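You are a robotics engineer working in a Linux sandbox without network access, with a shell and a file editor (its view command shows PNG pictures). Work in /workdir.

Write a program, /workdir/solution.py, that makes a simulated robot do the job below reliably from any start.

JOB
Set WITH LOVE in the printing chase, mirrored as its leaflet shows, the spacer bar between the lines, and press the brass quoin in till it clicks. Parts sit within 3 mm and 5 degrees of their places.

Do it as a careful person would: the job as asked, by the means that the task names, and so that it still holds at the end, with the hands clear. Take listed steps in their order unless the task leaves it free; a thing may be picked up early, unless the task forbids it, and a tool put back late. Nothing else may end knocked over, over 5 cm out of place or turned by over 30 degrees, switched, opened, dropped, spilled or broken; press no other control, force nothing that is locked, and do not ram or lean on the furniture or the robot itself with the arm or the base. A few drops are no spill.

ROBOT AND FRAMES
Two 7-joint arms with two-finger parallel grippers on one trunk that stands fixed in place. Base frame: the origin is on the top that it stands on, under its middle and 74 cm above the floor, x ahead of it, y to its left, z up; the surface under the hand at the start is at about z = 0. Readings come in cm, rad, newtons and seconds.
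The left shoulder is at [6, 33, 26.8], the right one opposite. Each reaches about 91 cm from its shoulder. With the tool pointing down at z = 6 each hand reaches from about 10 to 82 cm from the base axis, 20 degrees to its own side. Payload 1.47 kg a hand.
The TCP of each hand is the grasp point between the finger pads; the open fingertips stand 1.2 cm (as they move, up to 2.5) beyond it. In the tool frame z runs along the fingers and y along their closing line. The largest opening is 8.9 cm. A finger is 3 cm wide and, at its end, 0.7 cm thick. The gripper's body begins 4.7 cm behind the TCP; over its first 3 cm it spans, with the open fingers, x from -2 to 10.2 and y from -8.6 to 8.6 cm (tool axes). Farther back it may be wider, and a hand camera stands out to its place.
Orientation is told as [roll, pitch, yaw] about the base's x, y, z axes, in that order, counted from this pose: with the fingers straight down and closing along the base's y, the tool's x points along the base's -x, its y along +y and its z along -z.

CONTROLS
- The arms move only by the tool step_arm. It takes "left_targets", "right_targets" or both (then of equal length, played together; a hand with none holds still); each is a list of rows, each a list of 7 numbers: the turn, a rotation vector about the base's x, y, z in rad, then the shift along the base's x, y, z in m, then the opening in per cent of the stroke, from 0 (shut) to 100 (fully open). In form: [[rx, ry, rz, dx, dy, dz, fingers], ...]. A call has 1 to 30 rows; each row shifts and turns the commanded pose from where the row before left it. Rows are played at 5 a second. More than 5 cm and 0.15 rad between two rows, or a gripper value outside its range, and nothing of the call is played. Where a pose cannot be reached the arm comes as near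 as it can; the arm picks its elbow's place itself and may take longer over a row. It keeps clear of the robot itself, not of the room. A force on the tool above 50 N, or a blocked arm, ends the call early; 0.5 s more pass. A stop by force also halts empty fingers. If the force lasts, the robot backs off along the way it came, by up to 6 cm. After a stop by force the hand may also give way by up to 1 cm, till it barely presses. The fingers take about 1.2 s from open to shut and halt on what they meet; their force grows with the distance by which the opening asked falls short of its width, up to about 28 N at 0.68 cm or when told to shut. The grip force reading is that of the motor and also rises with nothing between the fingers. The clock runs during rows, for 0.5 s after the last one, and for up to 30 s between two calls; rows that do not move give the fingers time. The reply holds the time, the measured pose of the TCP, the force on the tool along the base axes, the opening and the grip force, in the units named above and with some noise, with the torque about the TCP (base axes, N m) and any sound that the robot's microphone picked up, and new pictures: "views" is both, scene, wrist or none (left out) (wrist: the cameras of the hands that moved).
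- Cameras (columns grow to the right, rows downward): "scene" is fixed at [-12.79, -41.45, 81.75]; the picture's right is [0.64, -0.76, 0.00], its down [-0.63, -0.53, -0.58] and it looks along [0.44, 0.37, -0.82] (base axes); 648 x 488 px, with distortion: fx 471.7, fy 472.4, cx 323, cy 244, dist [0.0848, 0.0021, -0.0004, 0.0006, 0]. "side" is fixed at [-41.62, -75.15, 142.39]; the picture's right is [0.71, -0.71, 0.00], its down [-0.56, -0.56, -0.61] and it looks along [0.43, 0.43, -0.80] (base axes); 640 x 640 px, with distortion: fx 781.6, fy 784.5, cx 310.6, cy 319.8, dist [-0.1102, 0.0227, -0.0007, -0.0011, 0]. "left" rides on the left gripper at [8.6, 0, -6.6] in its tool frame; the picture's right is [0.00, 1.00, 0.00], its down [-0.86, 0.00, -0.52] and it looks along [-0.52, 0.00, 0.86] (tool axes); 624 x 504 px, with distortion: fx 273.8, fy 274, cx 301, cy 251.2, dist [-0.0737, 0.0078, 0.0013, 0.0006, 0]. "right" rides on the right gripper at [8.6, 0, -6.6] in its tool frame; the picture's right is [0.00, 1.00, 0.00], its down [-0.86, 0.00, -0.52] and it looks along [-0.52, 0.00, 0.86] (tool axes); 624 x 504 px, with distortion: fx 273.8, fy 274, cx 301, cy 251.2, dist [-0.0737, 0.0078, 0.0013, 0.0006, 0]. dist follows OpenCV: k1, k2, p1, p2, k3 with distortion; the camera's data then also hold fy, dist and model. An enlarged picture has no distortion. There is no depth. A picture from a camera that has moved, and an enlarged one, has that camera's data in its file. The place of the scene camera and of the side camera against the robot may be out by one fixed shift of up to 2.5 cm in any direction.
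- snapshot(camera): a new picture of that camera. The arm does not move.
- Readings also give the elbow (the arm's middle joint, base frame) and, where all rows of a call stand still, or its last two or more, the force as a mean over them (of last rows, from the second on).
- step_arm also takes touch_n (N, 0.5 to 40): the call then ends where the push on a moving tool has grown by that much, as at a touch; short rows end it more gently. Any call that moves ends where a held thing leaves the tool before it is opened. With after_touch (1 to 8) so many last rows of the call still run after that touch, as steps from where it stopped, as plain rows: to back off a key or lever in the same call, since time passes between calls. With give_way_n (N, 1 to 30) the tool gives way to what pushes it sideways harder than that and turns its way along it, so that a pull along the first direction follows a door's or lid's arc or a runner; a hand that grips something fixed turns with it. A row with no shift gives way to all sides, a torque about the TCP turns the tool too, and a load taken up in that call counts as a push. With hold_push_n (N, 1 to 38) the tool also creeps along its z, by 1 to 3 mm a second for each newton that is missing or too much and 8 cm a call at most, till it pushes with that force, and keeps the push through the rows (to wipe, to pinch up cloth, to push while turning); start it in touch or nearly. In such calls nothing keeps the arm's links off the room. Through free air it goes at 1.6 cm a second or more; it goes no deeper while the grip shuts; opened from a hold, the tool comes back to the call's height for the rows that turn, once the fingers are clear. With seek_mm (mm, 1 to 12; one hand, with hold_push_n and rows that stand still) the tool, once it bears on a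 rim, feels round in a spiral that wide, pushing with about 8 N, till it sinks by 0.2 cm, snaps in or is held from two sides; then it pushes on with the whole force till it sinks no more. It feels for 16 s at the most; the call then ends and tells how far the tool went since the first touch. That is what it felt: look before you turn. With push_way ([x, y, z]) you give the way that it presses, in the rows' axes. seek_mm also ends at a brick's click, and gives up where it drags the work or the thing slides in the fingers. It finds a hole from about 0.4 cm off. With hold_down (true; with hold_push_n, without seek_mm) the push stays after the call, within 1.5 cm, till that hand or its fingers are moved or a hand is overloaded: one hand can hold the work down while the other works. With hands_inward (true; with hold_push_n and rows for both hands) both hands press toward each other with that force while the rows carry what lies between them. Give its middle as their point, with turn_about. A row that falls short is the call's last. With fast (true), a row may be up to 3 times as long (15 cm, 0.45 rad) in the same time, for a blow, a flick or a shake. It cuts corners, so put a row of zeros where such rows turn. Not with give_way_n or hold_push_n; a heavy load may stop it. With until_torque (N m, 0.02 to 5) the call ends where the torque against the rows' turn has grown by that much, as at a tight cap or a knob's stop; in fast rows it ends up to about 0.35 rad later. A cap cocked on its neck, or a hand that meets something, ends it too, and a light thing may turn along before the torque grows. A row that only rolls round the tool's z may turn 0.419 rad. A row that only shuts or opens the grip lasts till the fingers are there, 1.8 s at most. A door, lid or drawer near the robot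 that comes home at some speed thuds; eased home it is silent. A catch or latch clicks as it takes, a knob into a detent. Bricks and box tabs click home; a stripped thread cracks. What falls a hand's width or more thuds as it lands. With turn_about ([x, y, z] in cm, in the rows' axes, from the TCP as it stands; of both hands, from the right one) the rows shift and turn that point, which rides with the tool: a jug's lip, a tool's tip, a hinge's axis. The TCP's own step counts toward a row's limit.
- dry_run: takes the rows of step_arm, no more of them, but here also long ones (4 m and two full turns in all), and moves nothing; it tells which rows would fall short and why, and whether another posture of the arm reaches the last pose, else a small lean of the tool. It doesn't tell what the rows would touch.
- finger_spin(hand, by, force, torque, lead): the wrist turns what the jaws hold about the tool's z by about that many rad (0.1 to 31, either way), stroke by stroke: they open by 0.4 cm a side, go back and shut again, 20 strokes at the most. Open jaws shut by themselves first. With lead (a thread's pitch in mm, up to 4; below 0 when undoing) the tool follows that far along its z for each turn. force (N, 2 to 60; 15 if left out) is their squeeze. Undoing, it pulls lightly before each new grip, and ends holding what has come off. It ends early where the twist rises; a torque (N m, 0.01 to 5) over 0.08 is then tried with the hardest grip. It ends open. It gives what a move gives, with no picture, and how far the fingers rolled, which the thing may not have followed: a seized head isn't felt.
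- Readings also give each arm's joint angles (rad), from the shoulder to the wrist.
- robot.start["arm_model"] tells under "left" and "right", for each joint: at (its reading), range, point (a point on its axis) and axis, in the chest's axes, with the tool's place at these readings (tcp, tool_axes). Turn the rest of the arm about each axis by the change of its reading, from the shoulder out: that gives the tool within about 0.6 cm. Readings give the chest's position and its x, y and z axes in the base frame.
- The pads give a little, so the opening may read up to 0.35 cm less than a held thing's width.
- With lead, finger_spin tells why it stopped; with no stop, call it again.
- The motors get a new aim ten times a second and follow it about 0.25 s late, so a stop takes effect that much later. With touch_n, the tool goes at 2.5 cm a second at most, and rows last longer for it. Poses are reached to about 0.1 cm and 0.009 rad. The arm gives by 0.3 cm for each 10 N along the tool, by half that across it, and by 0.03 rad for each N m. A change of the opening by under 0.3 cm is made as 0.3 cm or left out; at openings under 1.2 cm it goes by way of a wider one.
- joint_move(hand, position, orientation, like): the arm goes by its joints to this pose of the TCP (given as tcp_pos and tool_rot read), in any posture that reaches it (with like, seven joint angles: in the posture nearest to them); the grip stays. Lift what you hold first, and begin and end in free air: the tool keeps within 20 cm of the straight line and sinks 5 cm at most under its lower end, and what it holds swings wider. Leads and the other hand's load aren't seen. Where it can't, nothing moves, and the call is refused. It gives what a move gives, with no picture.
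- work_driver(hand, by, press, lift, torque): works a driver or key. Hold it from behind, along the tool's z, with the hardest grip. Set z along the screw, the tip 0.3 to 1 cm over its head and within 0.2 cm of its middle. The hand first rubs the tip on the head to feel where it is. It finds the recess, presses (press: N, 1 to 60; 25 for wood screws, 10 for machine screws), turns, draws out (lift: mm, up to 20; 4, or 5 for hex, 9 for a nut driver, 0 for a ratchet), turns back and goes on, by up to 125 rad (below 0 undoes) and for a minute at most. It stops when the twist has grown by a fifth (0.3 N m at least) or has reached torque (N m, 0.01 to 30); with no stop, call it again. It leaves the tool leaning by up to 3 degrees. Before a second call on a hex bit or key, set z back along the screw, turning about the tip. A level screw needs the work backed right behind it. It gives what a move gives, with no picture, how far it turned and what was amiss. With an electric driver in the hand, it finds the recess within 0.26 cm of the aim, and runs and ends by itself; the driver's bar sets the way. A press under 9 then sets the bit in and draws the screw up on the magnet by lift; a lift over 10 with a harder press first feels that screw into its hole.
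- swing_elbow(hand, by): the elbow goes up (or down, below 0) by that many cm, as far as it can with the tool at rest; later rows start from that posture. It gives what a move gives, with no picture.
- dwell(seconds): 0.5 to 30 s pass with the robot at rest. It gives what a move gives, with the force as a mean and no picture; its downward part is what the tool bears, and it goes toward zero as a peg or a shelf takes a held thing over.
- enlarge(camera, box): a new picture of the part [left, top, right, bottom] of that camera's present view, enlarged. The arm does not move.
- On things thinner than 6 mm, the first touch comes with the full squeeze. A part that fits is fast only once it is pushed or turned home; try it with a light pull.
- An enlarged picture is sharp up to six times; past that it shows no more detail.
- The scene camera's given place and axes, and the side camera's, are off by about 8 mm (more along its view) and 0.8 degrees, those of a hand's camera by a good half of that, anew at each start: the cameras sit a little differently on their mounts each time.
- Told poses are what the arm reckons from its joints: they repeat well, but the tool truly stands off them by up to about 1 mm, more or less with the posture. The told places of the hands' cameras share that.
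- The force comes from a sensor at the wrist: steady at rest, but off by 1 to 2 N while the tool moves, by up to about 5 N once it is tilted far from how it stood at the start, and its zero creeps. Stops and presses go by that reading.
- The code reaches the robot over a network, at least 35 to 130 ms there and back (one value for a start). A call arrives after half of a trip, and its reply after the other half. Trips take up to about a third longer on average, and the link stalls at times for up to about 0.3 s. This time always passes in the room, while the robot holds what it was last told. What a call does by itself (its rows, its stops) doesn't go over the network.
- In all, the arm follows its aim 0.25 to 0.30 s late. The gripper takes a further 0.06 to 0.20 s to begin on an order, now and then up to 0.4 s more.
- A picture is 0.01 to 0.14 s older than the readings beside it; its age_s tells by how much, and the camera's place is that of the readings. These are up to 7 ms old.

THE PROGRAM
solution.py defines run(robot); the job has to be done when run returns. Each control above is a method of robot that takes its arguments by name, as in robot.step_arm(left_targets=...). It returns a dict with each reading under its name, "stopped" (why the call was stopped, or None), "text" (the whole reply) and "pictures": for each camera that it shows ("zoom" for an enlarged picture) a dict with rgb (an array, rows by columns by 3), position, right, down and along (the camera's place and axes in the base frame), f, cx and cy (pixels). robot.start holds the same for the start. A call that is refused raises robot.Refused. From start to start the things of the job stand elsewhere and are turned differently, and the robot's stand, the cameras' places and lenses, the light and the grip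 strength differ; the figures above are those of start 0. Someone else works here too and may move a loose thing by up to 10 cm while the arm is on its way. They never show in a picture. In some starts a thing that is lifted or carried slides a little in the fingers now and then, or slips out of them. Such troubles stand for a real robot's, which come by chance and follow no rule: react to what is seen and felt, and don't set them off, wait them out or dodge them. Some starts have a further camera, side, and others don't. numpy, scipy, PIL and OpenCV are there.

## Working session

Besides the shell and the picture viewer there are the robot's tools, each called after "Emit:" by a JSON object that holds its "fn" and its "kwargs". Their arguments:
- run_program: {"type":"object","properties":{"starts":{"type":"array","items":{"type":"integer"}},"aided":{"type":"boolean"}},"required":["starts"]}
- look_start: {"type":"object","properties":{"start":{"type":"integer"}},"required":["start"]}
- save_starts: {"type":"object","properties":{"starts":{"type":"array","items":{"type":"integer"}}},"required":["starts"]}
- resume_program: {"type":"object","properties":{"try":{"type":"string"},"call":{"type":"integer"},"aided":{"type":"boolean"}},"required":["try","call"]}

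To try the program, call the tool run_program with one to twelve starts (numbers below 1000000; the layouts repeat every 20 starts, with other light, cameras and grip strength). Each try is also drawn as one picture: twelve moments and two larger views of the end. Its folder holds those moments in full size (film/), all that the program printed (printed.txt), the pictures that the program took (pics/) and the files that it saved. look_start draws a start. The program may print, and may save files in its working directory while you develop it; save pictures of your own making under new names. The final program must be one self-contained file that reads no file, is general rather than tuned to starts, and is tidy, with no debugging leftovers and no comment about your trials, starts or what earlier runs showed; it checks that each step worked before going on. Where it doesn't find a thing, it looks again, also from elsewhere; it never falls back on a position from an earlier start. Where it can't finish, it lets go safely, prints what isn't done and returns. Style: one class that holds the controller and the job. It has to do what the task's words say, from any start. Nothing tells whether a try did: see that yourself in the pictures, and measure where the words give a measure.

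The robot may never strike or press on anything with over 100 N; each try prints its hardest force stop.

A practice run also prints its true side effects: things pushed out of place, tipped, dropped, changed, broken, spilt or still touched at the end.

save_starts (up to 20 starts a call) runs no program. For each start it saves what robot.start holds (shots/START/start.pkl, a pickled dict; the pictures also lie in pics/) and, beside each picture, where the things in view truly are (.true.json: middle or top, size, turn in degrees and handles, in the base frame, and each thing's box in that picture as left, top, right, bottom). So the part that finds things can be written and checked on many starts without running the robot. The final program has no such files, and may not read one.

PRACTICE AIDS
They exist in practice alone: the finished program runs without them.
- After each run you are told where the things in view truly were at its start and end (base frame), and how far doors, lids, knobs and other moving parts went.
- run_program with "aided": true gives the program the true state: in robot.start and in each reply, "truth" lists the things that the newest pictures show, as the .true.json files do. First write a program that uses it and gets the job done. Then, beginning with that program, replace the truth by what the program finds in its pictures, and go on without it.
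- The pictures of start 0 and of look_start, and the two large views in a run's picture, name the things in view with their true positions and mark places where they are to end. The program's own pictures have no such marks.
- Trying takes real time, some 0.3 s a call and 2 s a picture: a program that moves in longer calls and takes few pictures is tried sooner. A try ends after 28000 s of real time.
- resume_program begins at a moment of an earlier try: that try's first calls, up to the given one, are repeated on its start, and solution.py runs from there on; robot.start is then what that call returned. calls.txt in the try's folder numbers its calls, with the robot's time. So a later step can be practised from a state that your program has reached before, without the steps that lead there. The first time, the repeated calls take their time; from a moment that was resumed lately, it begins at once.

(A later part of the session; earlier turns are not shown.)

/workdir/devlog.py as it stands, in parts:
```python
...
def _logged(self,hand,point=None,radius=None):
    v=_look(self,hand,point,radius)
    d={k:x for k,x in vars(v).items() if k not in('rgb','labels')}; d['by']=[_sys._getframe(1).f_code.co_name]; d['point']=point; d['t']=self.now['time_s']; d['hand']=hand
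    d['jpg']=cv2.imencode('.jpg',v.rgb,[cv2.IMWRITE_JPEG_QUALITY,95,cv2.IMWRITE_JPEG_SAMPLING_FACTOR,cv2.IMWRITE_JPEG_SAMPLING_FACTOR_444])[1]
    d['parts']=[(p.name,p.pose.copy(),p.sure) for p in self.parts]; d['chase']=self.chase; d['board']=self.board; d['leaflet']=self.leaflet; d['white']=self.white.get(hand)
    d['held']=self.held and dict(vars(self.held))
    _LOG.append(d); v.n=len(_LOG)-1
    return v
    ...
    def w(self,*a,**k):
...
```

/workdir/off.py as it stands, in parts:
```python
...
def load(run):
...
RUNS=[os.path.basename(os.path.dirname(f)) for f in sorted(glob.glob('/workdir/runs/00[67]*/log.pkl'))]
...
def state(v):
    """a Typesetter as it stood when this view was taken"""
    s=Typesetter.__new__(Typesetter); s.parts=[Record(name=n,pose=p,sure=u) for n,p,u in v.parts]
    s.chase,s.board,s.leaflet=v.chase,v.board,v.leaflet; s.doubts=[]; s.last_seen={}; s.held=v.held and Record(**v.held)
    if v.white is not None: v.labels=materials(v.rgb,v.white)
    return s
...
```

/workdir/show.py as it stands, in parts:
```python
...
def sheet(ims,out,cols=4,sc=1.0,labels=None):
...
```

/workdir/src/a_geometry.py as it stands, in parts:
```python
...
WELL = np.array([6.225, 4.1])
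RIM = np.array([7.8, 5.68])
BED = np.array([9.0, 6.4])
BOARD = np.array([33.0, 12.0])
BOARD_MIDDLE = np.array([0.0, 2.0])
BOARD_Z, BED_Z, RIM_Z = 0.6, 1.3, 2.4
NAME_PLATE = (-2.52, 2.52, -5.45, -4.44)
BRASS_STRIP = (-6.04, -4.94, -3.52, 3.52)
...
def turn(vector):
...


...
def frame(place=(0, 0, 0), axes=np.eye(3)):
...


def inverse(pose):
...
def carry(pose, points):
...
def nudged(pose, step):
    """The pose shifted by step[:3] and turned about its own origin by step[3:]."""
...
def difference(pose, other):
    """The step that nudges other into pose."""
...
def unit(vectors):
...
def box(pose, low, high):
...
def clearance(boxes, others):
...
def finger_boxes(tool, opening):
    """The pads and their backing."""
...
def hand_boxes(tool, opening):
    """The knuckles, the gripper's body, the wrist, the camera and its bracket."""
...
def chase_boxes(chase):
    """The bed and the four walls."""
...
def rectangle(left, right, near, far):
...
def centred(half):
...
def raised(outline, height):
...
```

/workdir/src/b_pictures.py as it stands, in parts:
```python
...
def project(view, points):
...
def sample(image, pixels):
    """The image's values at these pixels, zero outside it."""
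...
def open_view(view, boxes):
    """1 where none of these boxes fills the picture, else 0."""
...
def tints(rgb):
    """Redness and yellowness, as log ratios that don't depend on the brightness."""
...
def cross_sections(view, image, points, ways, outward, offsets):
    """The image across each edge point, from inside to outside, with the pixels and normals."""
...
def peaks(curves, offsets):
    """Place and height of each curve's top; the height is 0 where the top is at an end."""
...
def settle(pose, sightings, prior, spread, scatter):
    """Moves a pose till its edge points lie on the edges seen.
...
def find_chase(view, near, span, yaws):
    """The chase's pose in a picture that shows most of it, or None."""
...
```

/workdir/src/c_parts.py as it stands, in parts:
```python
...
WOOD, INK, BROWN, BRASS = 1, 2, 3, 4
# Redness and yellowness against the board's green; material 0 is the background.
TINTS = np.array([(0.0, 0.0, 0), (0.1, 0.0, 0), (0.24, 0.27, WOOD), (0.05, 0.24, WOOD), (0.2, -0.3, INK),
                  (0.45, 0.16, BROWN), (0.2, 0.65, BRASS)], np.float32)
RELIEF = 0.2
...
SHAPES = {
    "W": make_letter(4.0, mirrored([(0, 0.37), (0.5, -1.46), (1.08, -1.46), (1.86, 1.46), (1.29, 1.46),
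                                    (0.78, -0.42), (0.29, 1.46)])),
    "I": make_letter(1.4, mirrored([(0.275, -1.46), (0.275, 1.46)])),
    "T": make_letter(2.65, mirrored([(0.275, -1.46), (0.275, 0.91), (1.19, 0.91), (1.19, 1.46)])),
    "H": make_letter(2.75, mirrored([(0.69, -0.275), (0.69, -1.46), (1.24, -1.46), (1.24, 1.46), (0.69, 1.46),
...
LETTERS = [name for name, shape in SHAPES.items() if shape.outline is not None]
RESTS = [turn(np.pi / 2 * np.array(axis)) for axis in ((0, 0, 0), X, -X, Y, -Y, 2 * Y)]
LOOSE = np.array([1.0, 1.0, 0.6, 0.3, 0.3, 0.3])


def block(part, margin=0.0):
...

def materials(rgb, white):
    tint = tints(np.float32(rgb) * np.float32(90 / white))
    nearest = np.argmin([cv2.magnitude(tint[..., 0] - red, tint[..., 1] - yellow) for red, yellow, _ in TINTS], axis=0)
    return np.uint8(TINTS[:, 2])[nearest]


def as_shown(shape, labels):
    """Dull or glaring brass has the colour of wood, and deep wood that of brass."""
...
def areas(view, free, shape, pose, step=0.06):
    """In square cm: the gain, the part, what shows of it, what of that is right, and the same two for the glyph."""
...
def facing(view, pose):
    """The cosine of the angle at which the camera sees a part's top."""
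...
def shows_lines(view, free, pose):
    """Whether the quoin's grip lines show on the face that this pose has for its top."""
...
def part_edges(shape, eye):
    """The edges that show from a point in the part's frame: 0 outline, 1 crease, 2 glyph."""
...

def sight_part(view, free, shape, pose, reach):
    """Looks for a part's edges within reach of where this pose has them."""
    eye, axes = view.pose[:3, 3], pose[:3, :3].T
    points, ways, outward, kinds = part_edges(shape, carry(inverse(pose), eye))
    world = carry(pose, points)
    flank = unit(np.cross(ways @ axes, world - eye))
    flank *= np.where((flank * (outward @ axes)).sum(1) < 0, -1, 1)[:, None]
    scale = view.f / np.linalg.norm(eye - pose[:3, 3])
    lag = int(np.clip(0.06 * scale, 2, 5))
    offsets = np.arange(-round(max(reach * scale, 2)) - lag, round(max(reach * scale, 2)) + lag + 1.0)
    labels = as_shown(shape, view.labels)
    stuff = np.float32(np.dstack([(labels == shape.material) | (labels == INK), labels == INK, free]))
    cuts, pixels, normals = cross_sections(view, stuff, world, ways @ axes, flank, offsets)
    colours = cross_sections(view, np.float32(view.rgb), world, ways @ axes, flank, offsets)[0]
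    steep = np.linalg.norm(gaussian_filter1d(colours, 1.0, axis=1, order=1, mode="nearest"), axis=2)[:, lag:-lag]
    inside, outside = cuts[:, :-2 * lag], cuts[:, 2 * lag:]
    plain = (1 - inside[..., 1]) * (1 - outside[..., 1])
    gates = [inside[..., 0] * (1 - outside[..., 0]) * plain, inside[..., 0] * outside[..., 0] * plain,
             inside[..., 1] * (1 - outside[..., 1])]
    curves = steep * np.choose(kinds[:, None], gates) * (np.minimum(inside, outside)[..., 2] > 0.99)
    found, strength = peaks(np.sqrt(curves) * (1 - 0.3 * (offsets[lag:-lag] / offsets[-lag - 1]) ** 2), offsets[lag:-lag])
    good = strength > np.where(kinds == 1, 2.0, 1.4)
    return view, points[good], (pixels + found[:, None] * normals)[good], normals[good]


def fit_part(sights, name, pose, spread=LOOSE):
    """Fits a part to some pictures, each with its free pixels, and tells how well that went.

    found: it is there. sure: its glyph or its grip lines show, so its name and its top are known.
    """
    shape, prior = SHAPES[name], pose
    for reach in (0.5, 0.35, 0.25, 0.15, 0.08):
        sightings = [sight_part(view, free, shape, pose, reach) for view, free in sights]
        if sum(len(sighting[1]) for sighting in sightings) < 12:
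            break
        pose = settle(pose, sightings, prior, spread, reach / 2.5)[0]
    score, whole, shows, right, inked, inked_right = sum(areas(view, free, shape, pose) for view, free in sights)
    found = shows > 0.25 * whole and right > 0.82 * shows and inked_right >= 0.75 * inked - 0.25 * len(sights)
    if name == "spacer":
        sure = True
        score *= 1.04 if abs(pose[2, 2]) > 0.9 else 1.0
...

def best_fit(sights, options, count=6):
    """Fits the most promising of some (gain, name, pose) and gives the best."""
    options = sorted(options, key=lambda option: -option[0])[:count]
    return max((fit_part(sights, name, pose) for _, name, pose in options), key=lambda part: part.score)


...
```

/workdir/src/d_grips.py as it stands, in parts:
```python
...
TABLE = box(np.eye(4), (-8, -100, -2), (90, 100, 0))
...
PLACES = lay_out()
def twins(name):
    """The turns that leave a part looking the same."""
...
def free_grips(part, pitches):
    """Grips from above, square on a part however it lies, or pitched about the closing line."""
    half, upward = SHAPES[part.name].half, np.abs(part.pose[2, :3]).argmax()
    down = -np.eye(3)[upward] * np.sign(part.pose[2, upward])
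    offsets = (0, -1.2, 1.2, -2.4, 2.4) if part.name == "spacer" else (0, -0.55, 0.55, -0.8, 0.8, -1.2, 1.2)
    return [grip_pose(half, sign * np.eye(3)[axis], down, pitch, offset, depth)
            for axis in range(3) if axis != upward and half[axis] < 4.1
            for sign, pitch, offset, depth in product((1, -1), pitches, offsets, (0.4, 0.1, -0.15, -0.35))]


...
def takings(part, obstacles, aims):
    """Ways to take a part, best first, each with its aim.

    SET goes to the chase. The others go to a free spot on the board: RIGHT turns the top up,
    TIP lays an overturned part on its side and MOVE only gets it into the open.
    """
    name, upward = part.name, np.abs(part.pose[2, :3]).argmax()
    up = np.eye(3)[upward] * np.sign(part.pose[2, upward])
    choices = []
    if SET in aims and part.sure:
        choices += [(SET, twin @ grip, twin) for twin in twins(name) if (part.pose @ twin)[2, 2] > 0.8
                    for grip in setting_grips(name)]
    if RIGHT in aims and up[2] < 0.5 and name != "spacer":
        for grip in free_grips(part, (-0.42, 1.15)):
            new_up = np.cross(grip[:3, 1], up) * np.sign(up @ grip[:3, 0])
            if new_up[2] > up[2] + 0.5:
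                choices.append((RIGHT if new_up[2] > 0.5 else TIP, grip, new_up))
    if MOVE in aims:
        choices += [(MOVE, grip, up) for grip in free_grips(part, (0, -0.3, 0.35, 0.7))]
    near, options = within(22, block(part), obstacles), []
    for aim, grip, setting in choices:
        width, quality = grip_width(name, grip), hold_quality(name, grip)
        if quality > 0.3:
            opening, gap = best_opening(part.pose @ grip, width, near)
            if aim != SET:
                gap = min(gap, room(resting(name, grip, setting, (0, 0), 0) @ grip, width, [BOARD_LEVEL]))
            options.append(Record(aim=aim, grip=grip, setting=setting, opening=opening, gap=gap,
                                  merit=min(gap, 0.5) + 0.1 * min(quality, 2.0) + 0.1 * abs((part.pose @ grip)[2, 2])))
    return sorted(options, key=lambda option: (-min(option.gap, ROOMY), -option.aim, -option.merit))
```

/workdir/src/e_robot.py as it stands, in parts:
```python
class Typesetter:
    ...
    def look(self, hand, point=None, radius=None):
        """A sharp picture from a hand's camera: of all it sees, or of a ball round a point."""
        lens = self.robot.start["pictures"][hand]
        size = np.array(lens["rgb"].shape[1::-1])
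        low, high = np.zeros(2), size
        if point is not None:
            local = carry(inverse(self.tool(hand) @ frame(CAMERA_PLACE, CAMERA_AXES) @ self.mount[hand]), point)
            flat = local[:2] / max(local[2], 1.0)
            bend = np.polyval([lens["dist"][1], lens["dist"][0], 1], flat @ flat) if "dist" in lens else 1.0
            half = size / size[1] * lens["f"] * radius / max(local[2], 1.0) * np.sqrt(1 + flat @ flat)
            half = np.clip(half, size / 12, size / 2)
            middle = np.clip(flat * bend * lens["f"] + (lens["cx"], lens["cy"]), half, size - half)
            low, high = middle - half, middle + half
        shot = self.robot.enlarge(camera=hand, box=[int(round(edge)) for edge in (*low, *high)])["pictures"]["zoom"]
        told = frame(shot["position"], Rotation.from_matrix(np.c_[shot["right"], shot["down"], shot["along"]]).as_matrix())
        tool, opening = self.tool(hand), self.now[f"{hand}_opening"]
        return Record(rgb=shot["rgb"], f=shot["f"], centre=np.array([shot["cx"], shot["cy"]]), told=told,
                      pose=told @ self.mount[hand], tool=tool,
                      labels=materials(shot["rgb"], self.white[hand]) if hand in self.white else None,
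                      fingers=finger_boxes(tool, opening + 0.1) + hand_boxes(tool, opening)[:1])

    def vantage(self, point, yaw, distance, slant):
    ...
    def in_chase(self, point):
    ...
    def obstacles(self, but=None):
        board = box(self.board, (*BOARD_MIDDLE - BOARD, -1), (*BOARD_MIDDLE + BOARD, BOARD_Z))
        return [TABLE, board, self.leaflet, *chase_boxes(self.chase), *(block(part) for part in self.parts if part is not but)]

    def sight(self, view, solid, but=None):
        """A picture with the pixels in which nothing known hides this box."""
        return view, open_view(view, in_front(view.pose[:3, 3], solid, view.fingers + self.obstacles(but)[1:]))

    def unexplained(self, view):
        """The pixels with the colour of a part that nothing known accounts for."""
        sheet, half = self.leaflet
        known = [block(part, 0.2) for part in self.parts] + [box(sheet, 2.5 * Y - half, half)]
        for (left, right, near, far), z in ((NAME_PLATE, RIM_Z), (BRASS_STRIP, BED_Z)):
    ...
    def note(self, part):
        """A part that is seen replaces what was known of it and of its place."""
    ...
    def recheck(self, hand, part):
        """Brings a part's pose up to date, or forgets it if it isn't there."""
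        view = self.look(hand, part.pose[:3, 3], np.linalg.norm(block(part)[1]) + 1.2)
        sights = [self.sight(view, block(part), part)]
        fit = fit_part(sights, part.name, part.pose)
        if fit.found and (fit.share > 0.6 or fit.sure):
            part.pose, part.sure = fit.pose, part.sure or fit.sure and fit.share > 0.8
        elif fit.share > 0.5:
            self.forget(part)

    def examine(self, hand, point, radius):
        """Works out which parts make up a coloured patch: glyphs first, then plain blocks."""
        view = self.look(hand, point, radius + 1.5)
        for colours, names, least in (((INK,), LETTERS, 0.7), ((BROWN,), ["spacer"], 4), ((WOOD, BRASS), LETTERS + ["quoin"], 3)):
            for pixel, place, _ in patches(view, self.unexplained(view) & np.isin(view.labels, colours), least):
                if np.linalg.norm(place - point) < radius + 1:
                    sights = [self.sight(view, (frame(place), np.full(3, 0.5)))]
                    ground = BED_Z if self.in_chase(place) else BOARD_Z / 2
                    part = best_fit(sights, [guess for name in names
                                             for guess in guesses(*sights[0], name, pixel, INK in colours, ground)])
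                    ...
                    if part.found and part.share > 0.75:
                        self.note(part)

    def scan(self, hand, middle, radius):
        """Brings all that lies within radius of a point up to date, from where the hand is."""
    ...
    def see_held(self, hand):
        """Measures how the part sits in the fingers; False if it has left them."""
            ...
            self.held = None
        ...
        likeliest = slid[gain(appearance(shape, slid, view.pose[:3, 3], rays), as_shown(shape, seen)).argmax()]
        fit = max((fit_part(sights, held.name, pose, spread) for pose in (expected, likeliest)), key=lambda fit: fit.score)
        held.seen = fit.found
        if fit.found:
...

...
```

```bash
cd /workdir && python3 - <<'EOF'
import re
p='src/c_parts.py'; s=open(p).read()
s=s.replace('''TINTS = np.array([(0.0, 0.0, 0), (0.1, 0.0, 0), (0.24, 0.27, WOOD), (0.05, 0.24, WOOD), (0.2, -0.3, INK),
                  (0.45, 0.16, BROWN), (0.2, 0.65, BRASS)], np.float32)''','''TINTS = np.array([(0.0, 0.0, 0), (0.1, 0.0, 0), (0.24, 0.27, WOOD), (0.05, 0.24, WOOD), (0.2, -0.3, INK),
                  (0.45, 0.16, BROWN), (0.2, 0.65, BRASS)], np.float32)''')
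s=s.replace('''LOOSE = np.array([1.0, 1.0, 0.6, 0.3, 0.3, 0.3])
''','''LOOSE = np.array([1.0, 1.0, 0.6, 0.3, 0.3, 0.3])
SEATED = np.array([1.0, 1.0, 1e-3, 1e-4, 1e-4, 0.3])
''')
s=s.replace('''def materials(rgb, white):
    tint = tints(np.float32(rgb) * np.float32(90 / white))
    nearest = np.argmin([cv2.magnitude(tint[..., 0] - red, tint[..., 1] - yellow) for red, yellow, _ in TINTS], axis=0)
    return np.uint8(TINTS[:, 2])[nearest]
''','''def materials(rgb, white):
    """Each pixel's material, and the warmth of its colour."""
    tint = tints(np.float32(rgb) * np.float32(90 / white))
    nearest = np.argmin([cv2.magnitude(tint[..., 0] - red, tint[..., 1] - yellow) for red, yellow, _ in TINTS], axis=0)
    return np.uint8(TINTS[:, 2])[nearest], tint @ np.float32([0.5, 1.0])
''')
old=s[s.index('def sight_part'):s.index('def best_fit')]
new='''def sight_part(view, free, shape, pose, reach):
    """Looks for a part's edges within reach of where this pose has them.

    Gives the sighting, and how many points of the glyph's edge were found and looked for.
    Glare pales the colours, so a step in warmth counts as well as a change of material.
    """
    eye, axes = view.pose[:3, 3], pose[:3, :3].T
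    points, ways, outward, kinds = part_edges(shape, carry(inverse(pose), eye))
    world = carry(pose, points)
    flank = unit(np.cross(ways @ axes, world - eye))
    flank *= np.where((flank * (outward @ axes)).sum(1) < 0, -1, 1)[:, None]
    scale = view.f / np.linalg.norm(eye - pose[:3, 3])
    lag = int(np.clip(0.06 * scale, 2, 5))
    offsets = np.arange(-round(max(reach * scale, 2)) - lag, round(max(reach * scale, 2)) + lag + 1.0)
    labels = as_shown(shape, view.labels)
    layers = np.float32(np.dstack([labels == shape.material, labels == INK, view.warmth, free]))
    cuts, pixels, normals = cross_sections(view, layers, world, ways @ axes, flank, offsets)
    colours = cross_sections(view, np.float32(view.rgb), world, ways @ axes, flank, offsets)[0]
    steep = np.linalg.norm(gaussian_filter1d(colours, 1.0, axis=1, order=1, mode="nearest"), axis=2)[:, lag:-lag]
    body, ink, warmth, shows = np.moveaxis(cuts[:, :-2 * lag], 2, 0)
    body_out, ink_out, warmth_out, shows_out = np.moveaxis(cuts[:, 2 * lag:], 2, 0)
    warmer, cooler = (np.clip(sign * (warmth - warmth_out) / 0.06 - 1.3, 0, 1) for sign in (1, -1))
    gates = [np.maximum(body, warmer * (1 - ink)) * (1 - body_out - ink_out), body * body_out,
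             np.maximum(ink, cooler * (1 - body)) * (1 - ink_out)]
    shows = np.minimum(shows, shows_out) > 0.99
    curves = np.sqrt(steep * np.maximum(np.choose(kinds[:, None], gates), 0) * shows)
    found, strength = peaks(curves * (1 - 0.3 * (offsets[lag:-lag] / offsets[-lag - 1]) ** 2), offsets[lag:-lag])
    good = strength > np.where(kinds == 1, 2.0, 1.4)
    glyph = (kinds == 2) & shows.all(1)
    return (view, points[good], (pixels + found[:, None] * normals)[good], normals[good]), (sum(glyph & good), sum(glyph))


def fit_part(sights, name, pose, spread=LOOSE):
    """Fits a part to some pictures, each with its free pixels, and tells how well that went.

    found: it is there. sure: its glyph or its grip lines show, so its name and its top are known.
    match: how many of its edge points lie on edges.
    """
    shape, prior, misses = SHAPES[name], pose, np.zeros(0)
    for reach in (0.5, 0.35, 0.25, 0.15, 0.08):
        sightings, tallies = zip(*(sight_part(view, free, shape, pose, reach) for view, free in sights))
        if sum(len(sighting[1]) for sighting in sightings) < 12:
            break
        pose, misses = settle(pose, sightings, prior, spread, reach / 2.5)
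    traced, glyph = np.sum(tallies, axis=0)
    score, whole, shows, right, inked, inked_right = sum(areas(view, free, shape, pose) for view, free in sights)
    coloured = right > 0.82 * shows and inked_right >= 0.75 * inked - 0.25 * len(sights)
    found = shows > 0.25 * whole and (coloured or traced > max(30, 0.85 * glyph) and right > 0.4 * shows)
    if name == "spacer":
        sure = True
        score *= 1.04 if abs(pose[2, 2]) > 0.9 else 1.0
    elif name == "quoin":
        sure = any(shows_lines(view, free, pose) for view, free in sights)
        score *= 1.3 if sure else 1.0 - 0.02 * sum(facing(view, pose) > 0.25 for view, _ in sights)
    else:
        sure = inked_right > 0.8 and any(facing(view, pose) > 0.5 for view, _ in sights)
    return Record(name=name, pose=pose, score=score, match=np.sum(np.abs(misses) < 0.03), share=shows / max(whole, 1e-3),
                  found=found, sure=found and sure)


def upward(pose):
    """The axis of a part that points most nearly up, in its own frame."""
    axis = np.abs(pose[2, :3]).argmax()
    return np.eye(3)[axis] * np.sign(pose[2, axis])


def seated(sights, part, level):
    """A part that lies about flat on this level is fitted again as resting there, which is more exact."""
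    up, way = upward(part.pose), part.pose[:3, 3] - sights[0][0].pose[:3, 3]
    drop = part.pose[2, 3] - level - np.abs(up) @ SHAPES[part.name].half
    lean = np.cross(part.pose[:3, :3] @ up, Z)
    if drop > 0.03 * np.linalg.norm(way) or np.linalg.norm(lean) > (0.1 if part.name in LETTERS else 0.15):
        return part
    fit = fit_part(sights, part.name, nudged(part.pose, np.r_[-way * drop / way[2], lean]), SEATED)
    return fit if fit.found and fit.score > 0.9 * part.score else part


'''
s=s.replace(old,new); open(p,'w').write(s)

p='src/d_grips.py'; s=open(p).read()
s=s.replace('''    half, upward = SHAPES[part.name].half, np.abs(part.pose[2, :3]).argmax()
    down = -np.eye(3)[upward] * np.sign(part.pose[2, upward])
''','''    half, down = SHAPES[part.name].half, -upward(part.pose)
''').replace("if axis != upward and half[axis] < 4.1","if not down[axis] and half[axis] < 4.1")
s=s.replace('''    name, upward = part.name, np.abs(part.pose[2, :3]).argmax()
    up = np.eye(3)[upward] * np.sign(part.pose[2, upward])
''','''    name, up = part.name, upward(part.pose)
''')
open(p,'w').write(s)

p='src/e_robot.py'; s=open(p).read()
s=s.replace('''        return Record(rgb=shot["rgb"], f=shot["f"], centre=np.array([shot["cx"], shot["cy"]]), told=told,
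                      pose=told @ self.mount[hand], tool=tool,
                      labels=materials(shot["rgb"], self.white[hand]) if hand in self.white else None,
                      fingers=finger_boxes(tool, opening + 0.1) + hand_boxes(tool, opening)[:1])
''','''        view = Record(rgb=shot["rgb"], f=shot["f"], centre=np.array([shot["cx"], shot["cy"]]), told=told,
                      pose=told @ self.mount[hand], tool=tool,
                      fingers=finger_boxes(tool, opening + 0.1) + hand_boxes(tool, opening)[:1])
        if hand in self.white:
            view.labels, view.warmth = materials(view.rgb, self.white[hand])
        return view
''')
s=s.replace('''        board = box(self.board, (*BOARD_MIDDLE - BOARD, -1), (*BOARD_MIDDLE + BOARD, BOARD_Z))
        return [TABLE, board, self.leaflet, *chase_boxes(self.chase), *(block(part) for part in self.parts if part is not but)]
''','''        board = box(self.board, (*BOARD_MIDDLE - BOARD, -1), (*BOARD_MIDDLE + BOARD, BOARD_Z))
        return [TABLE, board, self.leaflet, *chase_boxes(self.chase), *(block(part) for part in self.parts if part is not but)]

    def level_under(self, part):
        """The height of the table, the board or the chase's bed: the highest that lies under this part."""
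        solid = box(part.pose, -SHAPES[part.name].half + 0.2, SHAPES[part.name].half - 0.2)
        for base, middle, half, height in ((self.chase, 0, BED, self.chase[2, 3] + BED_Z), (self.board, BOARD_MIDDLE, BOARD, BOARD_Z)):
            if clearance([solid], [box(base, (*middle - half, -9), (*middle + half, 9))]) < 0:
                return height
        return 0.0
''')
s=s.replace('''        if fit.found and (fit.share > 0.6 or fit.sure):
            part.pose,''','''        if fit.found and (fit.share > 0.6 or fit.sure):
            fit = seated(sights, fit, self.level_under(fit))
            part.pose,''')
s=s.replace('''                        self.note(part)

    def scan''','''                        self.note(seated(sights, part, self.level_under(part)))

    def scan''')
s=s.replace("key=lambda fit: fit.score)\n        held.seen","key=lambda fit: (fit.found, fit.match))\n        held.seen")
open(p,'w').write(s)
p='off.py'; s=open(p).read()
s=s.replace("v.labels=materials(v.rgb,v.white)","v.labels,v.warmth=materials(v.rgb,v.white)"); open(p,'w').write(s)
p='devlog.py'; s=open(p).read()
s=s.replace("('rgb','labels')","('rgb','labels','warmth')"); open(p,'w').write(s)
EOF
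cat > replay.py <<'EOF'
"""replay.py RUN [n,n,...]: redo recheck / see_held on logged views"""
import sys
exec(open('/workdir/off.py').read())
L,_=load(sys.argv[1]); N=[int(x) for x in sys.argv[2].split(',')] if len(sys.argv)>2 else range(len(L))
def offplace(s,part): return min((difference(inverse(s.chase)@part.pose@t,PLACES[part.name]) for t in twins(part.name)),key=lambda d:np.linalg.norm(d[3:]))*[1,1,1,57,57,57]
_fp=fit_part; FITS=[]
def fit_part(*a):
    f=_fp(*a); FITS.append(f); return f
for n in N:
    v=L[n]; s=state(v); s.look=lambda *a:v; s.tool=lambda h:v.tool; FITS.clear()
    d=lambda:' | '.join('%s sc%.1f m%d sh%.2f'%('ok' if f.found else 'NO',f.score,f.match,f.share) for f in FITS)
    if v.by[0]=='recheck':
        part=min(s.parts,key=lambda p:np.linalg.norm(p.pose[:3,3]-v.point)); s.recheck(v.hand,part)
        print(n,part.name,offplace(s,part) if s.in_chase(part.pose[:3,3]) and part.name in PLACES else part.pose[:3,3],d())
    if v.by[0]=='see_held':
        s.now={v.hand+'_opening':s.held.width}; g=s.held.grip; s.see_held(v.hand)
        print(n,'held',s.held.name,s.held.grip[:3,3],difference(s.held.grip,g)*[1,1,1,57,57,57],d())
EOF
python3 replay.py 008_start142 | head -70
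```

```text
18 O [15.757 17.481  1.75 ] ok sc14.0 m159 sh1.00 | ok sc14.5 m147 sh1.00
19 quoin [35.02  25.704  1.6  ] ok sc17.2 m131 sh1.00 | ok sc16.0 m92 sh1.00
20 W [26.001 26.923  1.75 ] ok sc17.7 m254 sh1.00 | ok sc18.0 m236 sh1.00
31 T [ 19.911 -12.535   1.75 ] ok sc11.9 m154 sh1.00 | ok sc11.9 m152 sh1.00
32 I [36.48  -9.598  1.75 ] ok sc6.9 m129 sh1.00 | ok sc7.0 m128 sh1.00
38 T [ 19.867 -12.4     1.75 ] ok sc11.9 m175 sh1.00 | ok sc12.0 m180 sh1.00
39 I [36.404 -9.471  1.75 ] ok sc7.4 m156 sh1.00 | ok sc7.6 m156 sh1.00
40 spacer [ 34.92  -18.882   1.3  ] ok sc20.4 m239 sh1.00 | ok sc20.2 m239 sh1.00
41 U [ 19.881 -19.217   1.75 ] ok sc12.8 m174 sh1.00 | ok sc12.8 m168 sh1.00
42 V [ 26.824 -26.134   1.75 ] ok sc12.3 m185 sh1.00 | ok sc12.4 m175 sh1.00
43 L [ 17.675 -28.356   1.75 ] ok sc10.1 m158 sh1.00 | ok sc10.1 m144 sh1.00
45 W [25.991 26.953  1.75 ] ok sc18.8 m262 sh1.00 | ok sc19.1 m246 sh1.00
46 Y [19.933 32.107  1.75 ] ok sc14.7 m186 sh1.00 | ok sc14.7 m177 sh1.00
48 held W [-0.163  0.055  2.517] [-0.163  0.055 -0.037  0.028 -0.464 -0.233] ok sc10.1 m196 sh1.00 | ok sc10.1 m195 sh1.00
49 held W [-0.162 -0.002  2.537] [-0.162 -0.002 -0.017 -0.05  -0.696 -0.19 ] ok sc17.1 m204 sh1.00 | ok sc17.2 m203 sh1.00
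52 W [-0.122  0.018  0.029  0.08  -0.36   0.061] ok sc17.1 m238 sh0.92 | ok sc17.7 m224 sh0.94
54 W [-0.12   0.02   0.029  0.08  -0.36   0.138] ok sc17.1 m232 sh0.92 | ok sc17.5 m215 sh0.92
56 held W [-0.063 -0.029  2.541] [-0.063 -0.029 -0.014  0.061 -0.95  -0.007] ok sc16.8 m199 sh1.00 | ok sc16.8 m199 sh1.00
57 held W [-0.049 -0.014  2.521] [ 0.01   0.016 -0.015  0.021 -0.15  -0.06 ] ok sc17.0 m206 sh1.00 | ok sc17.0 m206 sh1.00
60 W [-0.075  0.005  0.031  0.093 -0.375  0.101] ok sc16.9 m236 sh0.91 | ok sc17.5 m224 sh0.92
62 I [36.411 -9.542  1.75 ] ok sc8.0 m145 sh1.00 | ok sc9.1 m143 sh1.00
64 held I [1.05  0.002 2.688] [ 0.     0.002  0.134  0.167 -0.094  0.208] ok sc7.6 m123 sh1.00 | ok sc7.7 m111 sh1.00
65 held I [ 1.116 -0.013  2.733] [ 0.052 -0.01   0.037  0.077 -0.543  0.105] ok sc8.5 m91 sh1.00 | ok sc7.9 m105 sh1.00
68 W [ 0.065  0.03  -0.002  0.166  0.117  0.056] ok sc14.6 m201 sh0.72 | ok sc15.2 m190 sh0.73
69 I [-0.05  -0.13   0.004  0.166  0.117  0.163] ok sc7.9 m109 sh1.00 | ok sc8.8 m103 sh1.00
71 W [ 0.074  0.061 -0.001  0.166  0.117 -0.005] ok sc12.9 m199 sh0.67 | ok sc13.7 m182 sh0.68
72 I [-0.057 -0.106  0.004  0.166  0.117  0.188] ok sc8.0 m95 sh1.00 | ok sc9.3 m81 sh1.00
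74 held I [ 1.157 -0.025  2.882] [ 0.107 -0.025  0.327 -0.08  -1.564 -0.058] ok sc7.0 m110 sh1.00 | ok sc7.1 m115 sh1.00
75 held I [ 1.183 -0.044  2.855] [ 0.108 -0.011  0.067 -0.037  1.273  0.012] ok sc7.8 m98 sh1.00 | ok sc7.9 m104 sh1.00
78 W [ 0.073  0.015 -0.001  0.185  0.118  0.054] ok sc14.7 m202 sh0.71 | ok sc15.2 m194 sh0.73
79 I [-0.008 -0.016  0.005  0.186  0.118  0.217] ok sc8.9 m121 sh1.00 | ok sc9.0 m102 sh1.00
81 W [ 0.094  0.024 -0.001  0.185  0.118  0.074] ok sc13.0 m199 sh0.67 | ok sc13.7 m165 sh0.68
82 I [ 0.003 -0.009  0.005  0.186  0.118  0.198] ok sc8.5 m111 sh1.00 | ok sc9.1 m69 sh1.00
84 held I [ 1.184 -0.022  2.66 ] [ 0.134 -0.022  0.105  0.027  0.097 -0.011] ok sc7.1 m93 sh1.00 | ok sc7.2 m98 sh1.00
85 held I [1.681 0.003 2.384] [-0.003  0.024 -0.016 -0.117  0.883 -0.057] ok sc7.1 m86 sh1.00 | ok sc6.9 m85 sh1.00
88 W [ 0.083  0.025 -0.002  0.18   0.133 -0.115] ok sc13.0 m191 sh0.64 | ok sc13.9 m171 sh0.65
89 I [0.017 0.024 0.004 0.18  0.129 0.2  ] ok sc8.6 m103 sh1.00 | ok sc8.9 m80 sh1.00
91 W [ 0.092  0.039 -0.002  0.18   0.133 -0.092] ok sc12.5 m199 sh0.64 | ok sc13.1 m175 sh0.65
92 I [0.023 0.035 0.004 0.18  0.132 0.179] ok sc9.1 m104 sh1.00 | ok sc8.3 m84 sh1.00
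94 held I [ 1.1   -0.013  2.546] [ 0.05  -0.013 -0.009 -0.083  0.666 -0.035] ok sc7.8 m104 sh1.00 | ok sc7.9 m95 sh1.00
95 held I [ 1.079 -0.009  2.53 ] [-0.01   0.003 -0.02  -0.039  0.004  0.03 ] ok sc7.9 m103 sh1.00 | ok sc7.9 m98 sh1.00
98 W [ 0.07   0.007 -0.005  0.144  0.144 -0.03 ] ok sc14.4 m196 sh0.70 | ok sc15.0 m181 sh0.71
99 I [ 0.008 -0.015  0.002  0.144  0.144  0.041] ok sc9.0 m120 sh1.00 | ok sc8.7 m84 sh1.00
101 W [ 0.086  0.004 -0.005  0.144  0.144 -0.063] ok sc12.9 m195 sh0.67 | ok sc13.9 m160 sh0.68
102 I [ 0.001 -0.015  0.002  0.144  0.144  0.061] ok sc8.6 m112 sh1.00 | ok sc9.1 m71 sh1.00
104 held I [ 1.245 -0.023  2.669] [ 0.195 -0.023  0.114 -0.227  0.491 -0.092] ok sc7.6 m100 sh1.00 | ok sc7.8 m102 sh1.00
105 held I [ 1.098 -0.028  2.647] [-0.144 -0.002 -0.022 -0.128 -1.831 -0.006] ok sc7.5 m97 sh1.00 | ok sc7.5 m97 sh1.00
107 held I [1.177 0.012 2.637] [ -0.608   0.04    0.333  -0.311 -15.08    0.057] ok sc6.6 m123 sh1.00 | ok sc6.7 m116 sh1.00
108 I [ 27.813 -17.052   1.75 ] ok sc8.8 m143 sh1.00 | ok sc8.9 m138 sh1.00
110 spacer [ 34.97  -18.938   1.3  ] ok sc16.2 m201 sh0.90 | ok sc16.2 m201 sh0.91
111 I [ 27.809 -17.097   1.75 ] ok sc8.5 m145 sh1.00 | ok sc9.1 m144 sh1.00
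113 held I [ 1.03 -0.01  2.53] [-0.02  -0.01  -0.025 -0.2   -0.366 -0.113] ok sc8.6 m115 sh1.00 | ok sc8.8 m108 sh1.00
114 held I [ 1.105 -0.019  2.588] [-0.012 -0.008  0.003 -0.072 -0.41  -0.072] ok sc7.8 m106 sh1.00 | ok sc8.1 m107 sh1.00
117 W [ 0.073 -0.029 -0.003  0.156  0.13  -0.113] ok sc14.4 m202 sh0.70 | ok sc14.9 m175 sh0.71
118 I [ 0.003 -0.006  0.003  0.156  0.13  -0.162] ok sc9.1 m122 sh1.00 | ok sc8.9 m96 sh1.00
120 W [ 0.109 -0.041 -0.003  0.156  0.13  -0.055] ok sc13.0 m200 sh0.68 | ok sc13.6 m169 sh0.69
121 I [ 0.018 -0.007  0.003  0.156  0.13  -0.076] ok sc8.4 m115 sh1.00 | ok sc9.0 m76 sh1.00
123 held I [ 1.168 -0.03   2.648] [ 0.118 -0.03   0.093 -0.076  0.398 -0.031] ok sc8.0 m92 sh1.00 | ok sc8.1 m95 sh1.00
124 held I [ 1.077 -0.017  2.621] [-0.082  0.014 -0.038 -0.047 -0.725  0.024] ok sc7.7 m107 sh1.00 | ok sc7.9 m107 sh1.00
127 W [ 0.077 -0.054 -0.001  0.198  0.123  0.038] ok sc14.5 m200 sh0.71 | ok sc15.0 m174 sh0.71
128 I [ 0.029 -0.003  0.005  0.199  0.123  0.21 ] ok sc9.0 m119 sh1.00 | ok sc8.8 m97 sh1.00
130 W [ 0.087 -0.05  -0.001  0.198  0.123  0.03 ] ok sc12.9 m199 sh0.67 | ok sc13.6 m164 sh0.67
131 I [ 0.031 -0.015  0.005  0.199  0.123  0.183] ok sc8.0 m110 sh1.00 | ok sc9.1 m70 sh1.00
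133 held I [ 1.04  -0.013  2.681] [-0.01  -0.013  0.126 -0.152 -0.289 -0.071] ok sc7.9 m111 sh1.00 | ok sc8.0 m111 sh1.00
134 held I [1.037 0.013 2.625] [-0.034  0.023 -0.07  -0.134 -0.289 -0.033] ok sc8.0 m108 sh1.00 | ok sc8.1 m103 sh1.00
137 W [ 0.073 -0.046 -0.     0.167  0.097  0.076] ok sc14.2 m201 sh0.71 | ok sc14.8 m171 sh0.72
138 I [ 0.018 -0.007  0.005  0.167  0.097  0.097] ok sc8.1 m121 sh1.00 | ok sc9.1 m106 sh1.00
```

```bash
cd /workdir && cat > ba.py <<'EOF'
"""joint fit of the chase's dimensions over the calibration views of many runs"""
import sys
exec(open('/workdir/off.py').read())
names=['wx','wy','rx','ry','bx','by','bedz','floorz','platez','pl','pr','pn','pf','sl','sr','sn','sf','stripz','boardz','rx2','ry2']
P0=np.array([*WELL,*RIM,*BED,1.3,1.3,2.42,*NAME_PLATE,*BRASS_STRIP,1.32,0.6,*RIM])
def groups(p):
    d=dict(zip(names,p)); g=Record(**d)
    return {'well':(centred((g.wx,g.wy)),2.4),'floor':(centred((g.wx,g.wy)),g.floorz),'rim':(centred((g.rx,g.ry)),2.4),'rimfoot':(centred((g.rx,g.ry)),g.bedz),
      'bed':(centred((g.bx,g.by)),g.bedz),'bedfoot':(centred((g.bx,g.by)),g.boardz),'plate':(rectangle(g.pl,g.pr,g.pn,g.pf),g.platez),'strip':(rectangle(g.sl,g.sr,g.sn,g.sf),g.stripz)}
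def extract(v,chase):
    eye=carry(inverse(chase),v.pose[:3,3]); free=open_view(v,v.fingers); out=[]
    img=np.dstack([np.float32(v.rgb),free]); scale=v.f/np.linalg.norm(eye)
    for name,(o,z) in groups(P0).items():
        for k in range(4):
            a,b=raised(o,z)[[k,(k+1)%4]]; way=unit(b-a); outw=np.cross(way,Z); t=np.linspace(.15,.85,24)
            pts=a+t[:,None]*(b-a); face=((eye-pts[12])@outw)/(eye[2]-z)
            if name=='floor' and face>-.2 or name in('rimfoot','bedfoot') and face<.2 or name=='well' and -.2<face<0 or name=='rim' and 0<face<.2 or name=='bed' and 0<face<.3: continue
            at=np.abs(pts+(eye-pts)*(2.4-z)/(eye[2]-z))[:,:2]
            if name=='strip' and not (at<WELL-.15).all(): continue
            if name=='bed' and not (at>RIM+.2).any(1).all(): continue
            off=np.arange(-4,4.01,.5)
            cuts,px,nr=cross_sections(v,img,carry(chase,pts),np.tile(way,(24,1))@chase[:3,:3].T,np.tile(outw,(24,1))@chase[:3,:3].T,off)
            st=np.linalg.norm(gaussian_filter1d(cuts[...,:3],1.6,axis=1,order=1,mode='nearest'),axis=2)*2
            f,s=peaks(st,off); ok=(cuts[...,3].min(1)>.99)&(s>3)
            if ok.sum()>8: out.append((name,k,t[ok],(px+f[:,None]*nr)[ok],nr[ok]))
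    return out
R=[]
for r in RUNS[:14]:
    L,tr=load(r); vs=[]
    ch=tr['iron printing chase']['centre']; c0=frame([ch[0],ch[1],0],turn(-np.pi/2*Z))
    for v in L:
        if v.by[0]=='calibrate':
            v.pose=v.told; c=find_chase(v,c0[:3,3],2,[-np.pi/2])
            if c is not None: R.append((v,c,extract(v,c)))
print(len(R))
def resid(p,v,c,E):
    G=groups(p); o=[]
    for name,k,t,seen,nr in E:
        a,b=raised(*G[name])[[k,(k+1)%4]]
        o.append(((seen-project(v,carry(c,a+t[:,None]*(b-a))))*nr).sum(1)*22/v.f)
    return np.concatenate(o)
p=P0.copy(); C=[c for _,c,_ in R]
for it in range(5):
    H=np.diag(np.r_[1e8,np.ones(len(p)-1)*1]); g=H@(P0-p); st=[]
    for (v,_,E),c in zip(R,C):
        r0=resid(p,v,c,E); w=1/(1+(r0/.03)**2)/.02**2
        A=np.array([(resid(p+1e-4*e,v,c,E)-r0)/1e-4 for e in np.eye(len(p))]).T; B=np.array([(resid(p,v,nudged(c,1e-5*e),E)-r0)/1e-5 for e in np.eye(6)]).T
        BB=np.linalg.inv(B.T@(B*w[:,None])); AB=A.T@(B*w[:,None])
        H+=A.T@(A*w[:,None])-AB@BB@AB.T; g+=-A.T@(w*r0)+AB@BB@B.T@(w*r0); st.append((BB,AB,B.T@(w*r0)))
    dp=np.linalg.solve(H,g); p+=dp
    C=[nudged(c,-BB@(b+AB.T@dp)) for c,(BB,AB,b) in zip(C,st)]
print({n:round(x,3) for n,x in zip(names,p)})
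S={}
for (v,_,E),c in zip(R,C):
    for e in E: S.setdefault((e[0],e[1]),[]).append(np.median(resid(p,v,c,[e])))
print({k:(round(np.median(x),3),round(np.std(x),3),len(x)) for k,x in sorted(S.items())})
EOF
time python3 ba.py 2>&1 | sed 's/np.float64//g'
```

```text
165
{'wx': (6.225), 'wy': (4.089), 'rx': (7.792), 'ry': (5.651), 'bx': (8.998), 'by': (6.381), 'bedz': (1.309), 'floorz': (1.386), 'platez': (2.451), 'pl': (-2.52), 'pr': (2.523), 'pn': (-5.434), 'pf': (-4.413), 'sl': (-6.033), 'sr': (-4.93), 'sn': (-3.506), 'sf': (3.512), 'stripz': (1.36), 'boardz': (0.6), 'rx2': (7.8), 'ry2': (5.68)}
{('bed', 0): ((0.006), (0.01), 58), ('bed', 1): ((0.001), (0.007), 165), ('bed', 2): ((-0.005), (0.005), 82), ('bed', 3): ((0.001), (0.005), 165), ('floor', 0): ((0.002), (0.032), 99), ('floor', 1): ((0.006), (0.021), 93), ('floor', 2): ((-0.112), (0.06), 59), ('floor', 3): ((-0.15), (0.064), 88), ('plate', 0): ((-0.0), (0.034), 165), ('plate', 1): ((0.0), (0.004), 165), ('plate', 2): ((0.0), (0.004), 165), ('plate', 3): ((-0.0), (0.003), 165), ('rim', 0): ((-0.012), (0.025), 138), ('rim', 1): ((-0.004), (0.014), 142), ('rim', 2): ((0.004), (0.012), 134), ('rim', 3): ((-0.009), (0.013), 134), ('strip', 0): ((0.0), (0.036), 165), ('strip', 1): ((0.0), (0.003), 165), ('strip', 2): ((0.0), (0.004), 165), ('strip', 3): ((0.001), (0.022), 113), ('well', 0): ((-0.0), (0.013), 158), ('well', 1): ((-0.004), (0.011), 147), ('well', 2): ((-0.002), (0.029), 131), ('well', 3): ((0.015), (0.025), 146)}
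real	1m29.058s
user	1m27.294s
sys	0m1.272s
```

```bash
cd /workdir && cat > t10.py <<'EOF'
exec(open('off.py').read())
L,_=load('008_start142')
def line(v,pose,a,b,outw,reach=.25):
    t=np.linspace(.2,.8,15); pts=carry(pose,np.add(a,t[:,None]*np.subtract(b,a))); way=unit(pts[-1]-pts[0])
    sc=v.f/np.linalg.norm(v.pose[:3,3]-pts[7]); off=np.arange(-reach*sc,reach*sc,.5)
    cuts,px,nr=cross_sections(v,np.float32(v.rgb),pts,np.tile(way,(15,1)),np.tile(pose[:3,:3]@outw,(15,1)),off)
    return px,nr,off,cuts.mean(0),sc
v=L[79]; s=state(v); s.look=lambda*a:v; part=[p for p in s.parts if p.name=='I'][0]; s.recheck('right',part); pose=part.pose
print(carry(inverse(pose),v.pose[:3,3]),pose[:3,3])
# profile along the middle of the letter, as x on the plane z=const
eye=carry(inverse(pose),v.pose[:3,3])
xs=np.arange(-1.2,2.4,.005); prof=np.mean([sample(np.float32(v.rgb),project(v,carry(pose,np.c_[xs,0*xs+y,0*xs-1.15]))) for y in np.arange(-.6,.6,.05)],0)
xs=np.arange(-2.6,1.4,.005); prof=np.mean([sample(np.float32(v.rgb),project(v,carry(pose,np.c_[xs,0*xs+y,0*xs-1.15]))) for y in np.arange(-.6,.6,.05)],0)
g=np.linalg.norm(gaussian_filter1d(prof,3,axis=0,order=1),axis=1)
from scipy.signal import find_peaks
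for k in find_peaks(g,height=.3)[0]:
    x=xs[k]; print('floor x %.3f'%x,'g %.1f'%g[k],prof[k-8].round(),prof[min(k+8,len(xs)-1)].round(),' x at height 2.1,2.2,2.3,2.4,2.5:',[round(float(x+(eye[0]-x)*h/(eye[2]+1.15)),3) for h in (2.1,2.2,2.3,2.4,2.5)])
c=project(v,pose[:3,3]).astype(int); show.sheet([v.rgb[c[1]-130:c[1]+130,c[0]-170:c[0]+170],L[108].rgb[100:400,130:490]],'v/s.png',2,2.5)
EOF
python3 t10.py
```

```text
[10.101  0.257 17.837] [27.306  1.549  2.409]
floor x -2.575 g 2.2 [132. 122. 110.] [159. 128.  86.]  x at height 2.1,2.2,2.3,2.4,2.5: [-1.173, -1.106, -1.039, -0.973, -0.906]
floor x -2.485 g 1.2 [161. 130.  87.] [172. 140.  94.]  x at height 2.1,2.2,2.3,2.4,2.5: [-1.093, -1.027, -0.96, -0.894, -0.828]
floor x -2.200 g 0.9 [178. 145.  98.] [171. 138.  93.]  x at height 2.1,2.2,2.3,2.4,2.5: [-0.839, -0.775, -0.71, -0.645, -0.58]
floor x -2.095 g 8.6 [162. 129.  87.] [80. 54. 25.]  x at height 2.1,2.2,2.3,2.4,2.5: [-0.746, -0.682, -0.618, -0.553, -0.489]
floor x -2.020 g 14.3 [84. 58. 28.] [174. 143.  97.]  x at height 2.1,2.2,2.3,2.4,2.5: [-0.679, -0.616, -0.552, -0.488, -0.424]
floor x -1.815 g 2.0 [175. 144. 100.] [156. 129.  96.]  x at height 2.1,2.2,2.3,2.4,2.5: [-0.497, -0.434, -0.372, -0.309, -0.246]
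floor x -1.745 g 11.3 [158. 130.  93.] [71. 57. 80.]  x at height 2.1,2.2,2.3,2.4,2.5: [-0.435, -0.372, -0.31, -0.248, -0.185]
floor x -1.115 g 4.9 [72. 58. 83.] [50. 34. 44.]  x at height 2.1,2.2,2.3,2.4,2.5: [0.126, 0.185, 0.244, 0.303, 0.362]
floor x -0.950 g 13.6 [49. 34. 37.] [138. 111.  76.]  x at height 2.1,2.2,2.3,2.4,2.5: [0.272, 0.331, 0.389, 0.447, 0.505]
floor x -0.855 g 2.8 [138. 111.  75.] [163. 134.  91.]  x at height 2.1,2.2,2.3,2.4,2.5: [0.357, 0.414, 0.472, 0.53, 0.588]
floor x -0.705 g 0.9 [176. 145.  99.] [183. 151. 103.]  x at height 2.1,2.2,2.3,2.4,2.5: [0.49, 0.547, 0.604, 0.661, 0.718]
floor x -0.555 g 0.7 [185. 153. 103.] [190. 157. 107.]  x at height 2.1,2.2,2.3,2.4,2.5: [0.624, 0.68, 0.736, 0.792, 0.848]
floor x -0.450 g 8.7 [181. 148. 101.] [101.  78.  48.]  x at height 2.1,2.2,2.3,2.4,2.5: [0.717, 0.773, 0.828, 0.884, 0.939]
floor x -0.370 g 0.8 [101.  78.  48.] [102.  81.  53.]  x at height 2.1,2.2,2.3,2.4,2.5: [0.788, 0.843, 0.898, 0.954, 1.009]
floor x -0.105 g 0.4 [100.  80.  52.] [96. 77. 50.]  x at height 2.1,2.2,2.3,2.4,2.5: [1.024, 1.078, 1.131, 1.185, 1.239]
floor x 0.255 g 0.5 [91. 73. 48.] [86. 69. 46.]  x at height 2.1,2.2,2.3,2.4,2.5: [1.344, 1.396, 1.448, 1.5, 1.551]
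floor x 0.585 g 0.5 [80. 64. 43.] [76. 61. 41.]  x at height 2.1,2.2,2.3,2.4,2.5: [1.638, 1.688, 1.738, 1.788, 1.838]
floor x 0.675 g 4.5 [76. 61. 42.] [96. 83. 67.]  x at height 2.1,2.2,2.3,2.4,2.5: [1.718, 1.767, 1.817, 1.867, 1.916]
floor x 0.865 g 0.4 [102.  89.  73.] [104.  91.  76.]  x at height 2.1,2.2,2.3,2.4,2.5: [1.887, 1.935, 1.984, 2.032, 2.081]
floor x 0.985 g 0.8 [106.  93.  78.] [112. 100.  86.]  x at height 2.1,2.2,2.3,2.4,2.5: [1.993, 2.041, 2.089, 2.137, 2.185]
floor x 1.035 g 0.7 [110.  98.  83.] [116. 104.  90.]  x at height 2.1,2.2,2.3,2.4,2.5: [2.038, 2.085, 2.133, 2.181, 2.229]
floor x 1.105 g 0.5 [115. 103.  90.] [118. 107.  94.]  x at height 2.1,2.2,2.3,2.4,2.5: [2.1, 2.147, 2.195, 2.242, 2.29]
floor x 1.160 g 0.5 [118. 107.  93.] [121. 109.  97.]  x at height 2.1,2.2,2.3,2.4,2.5: [2.149, 2.196, 2.243, 2.29, 2.337]
floor x 1.280 g 0.8 [123. 112.  99.] [129. 119. 107.]  x at height 2.1,2.2,2.3,2.4,2.5: [2.256, 2.302, 2.349, 2.395, 2.441]
floor x 1.365 g 0.4 [130. 119. 107.] [132. 123. 111.]  x at height 2.1,2.2,2.3,2.4,2.5: [2.331, 2.377, 2.423, 2.469, 2.515]
```

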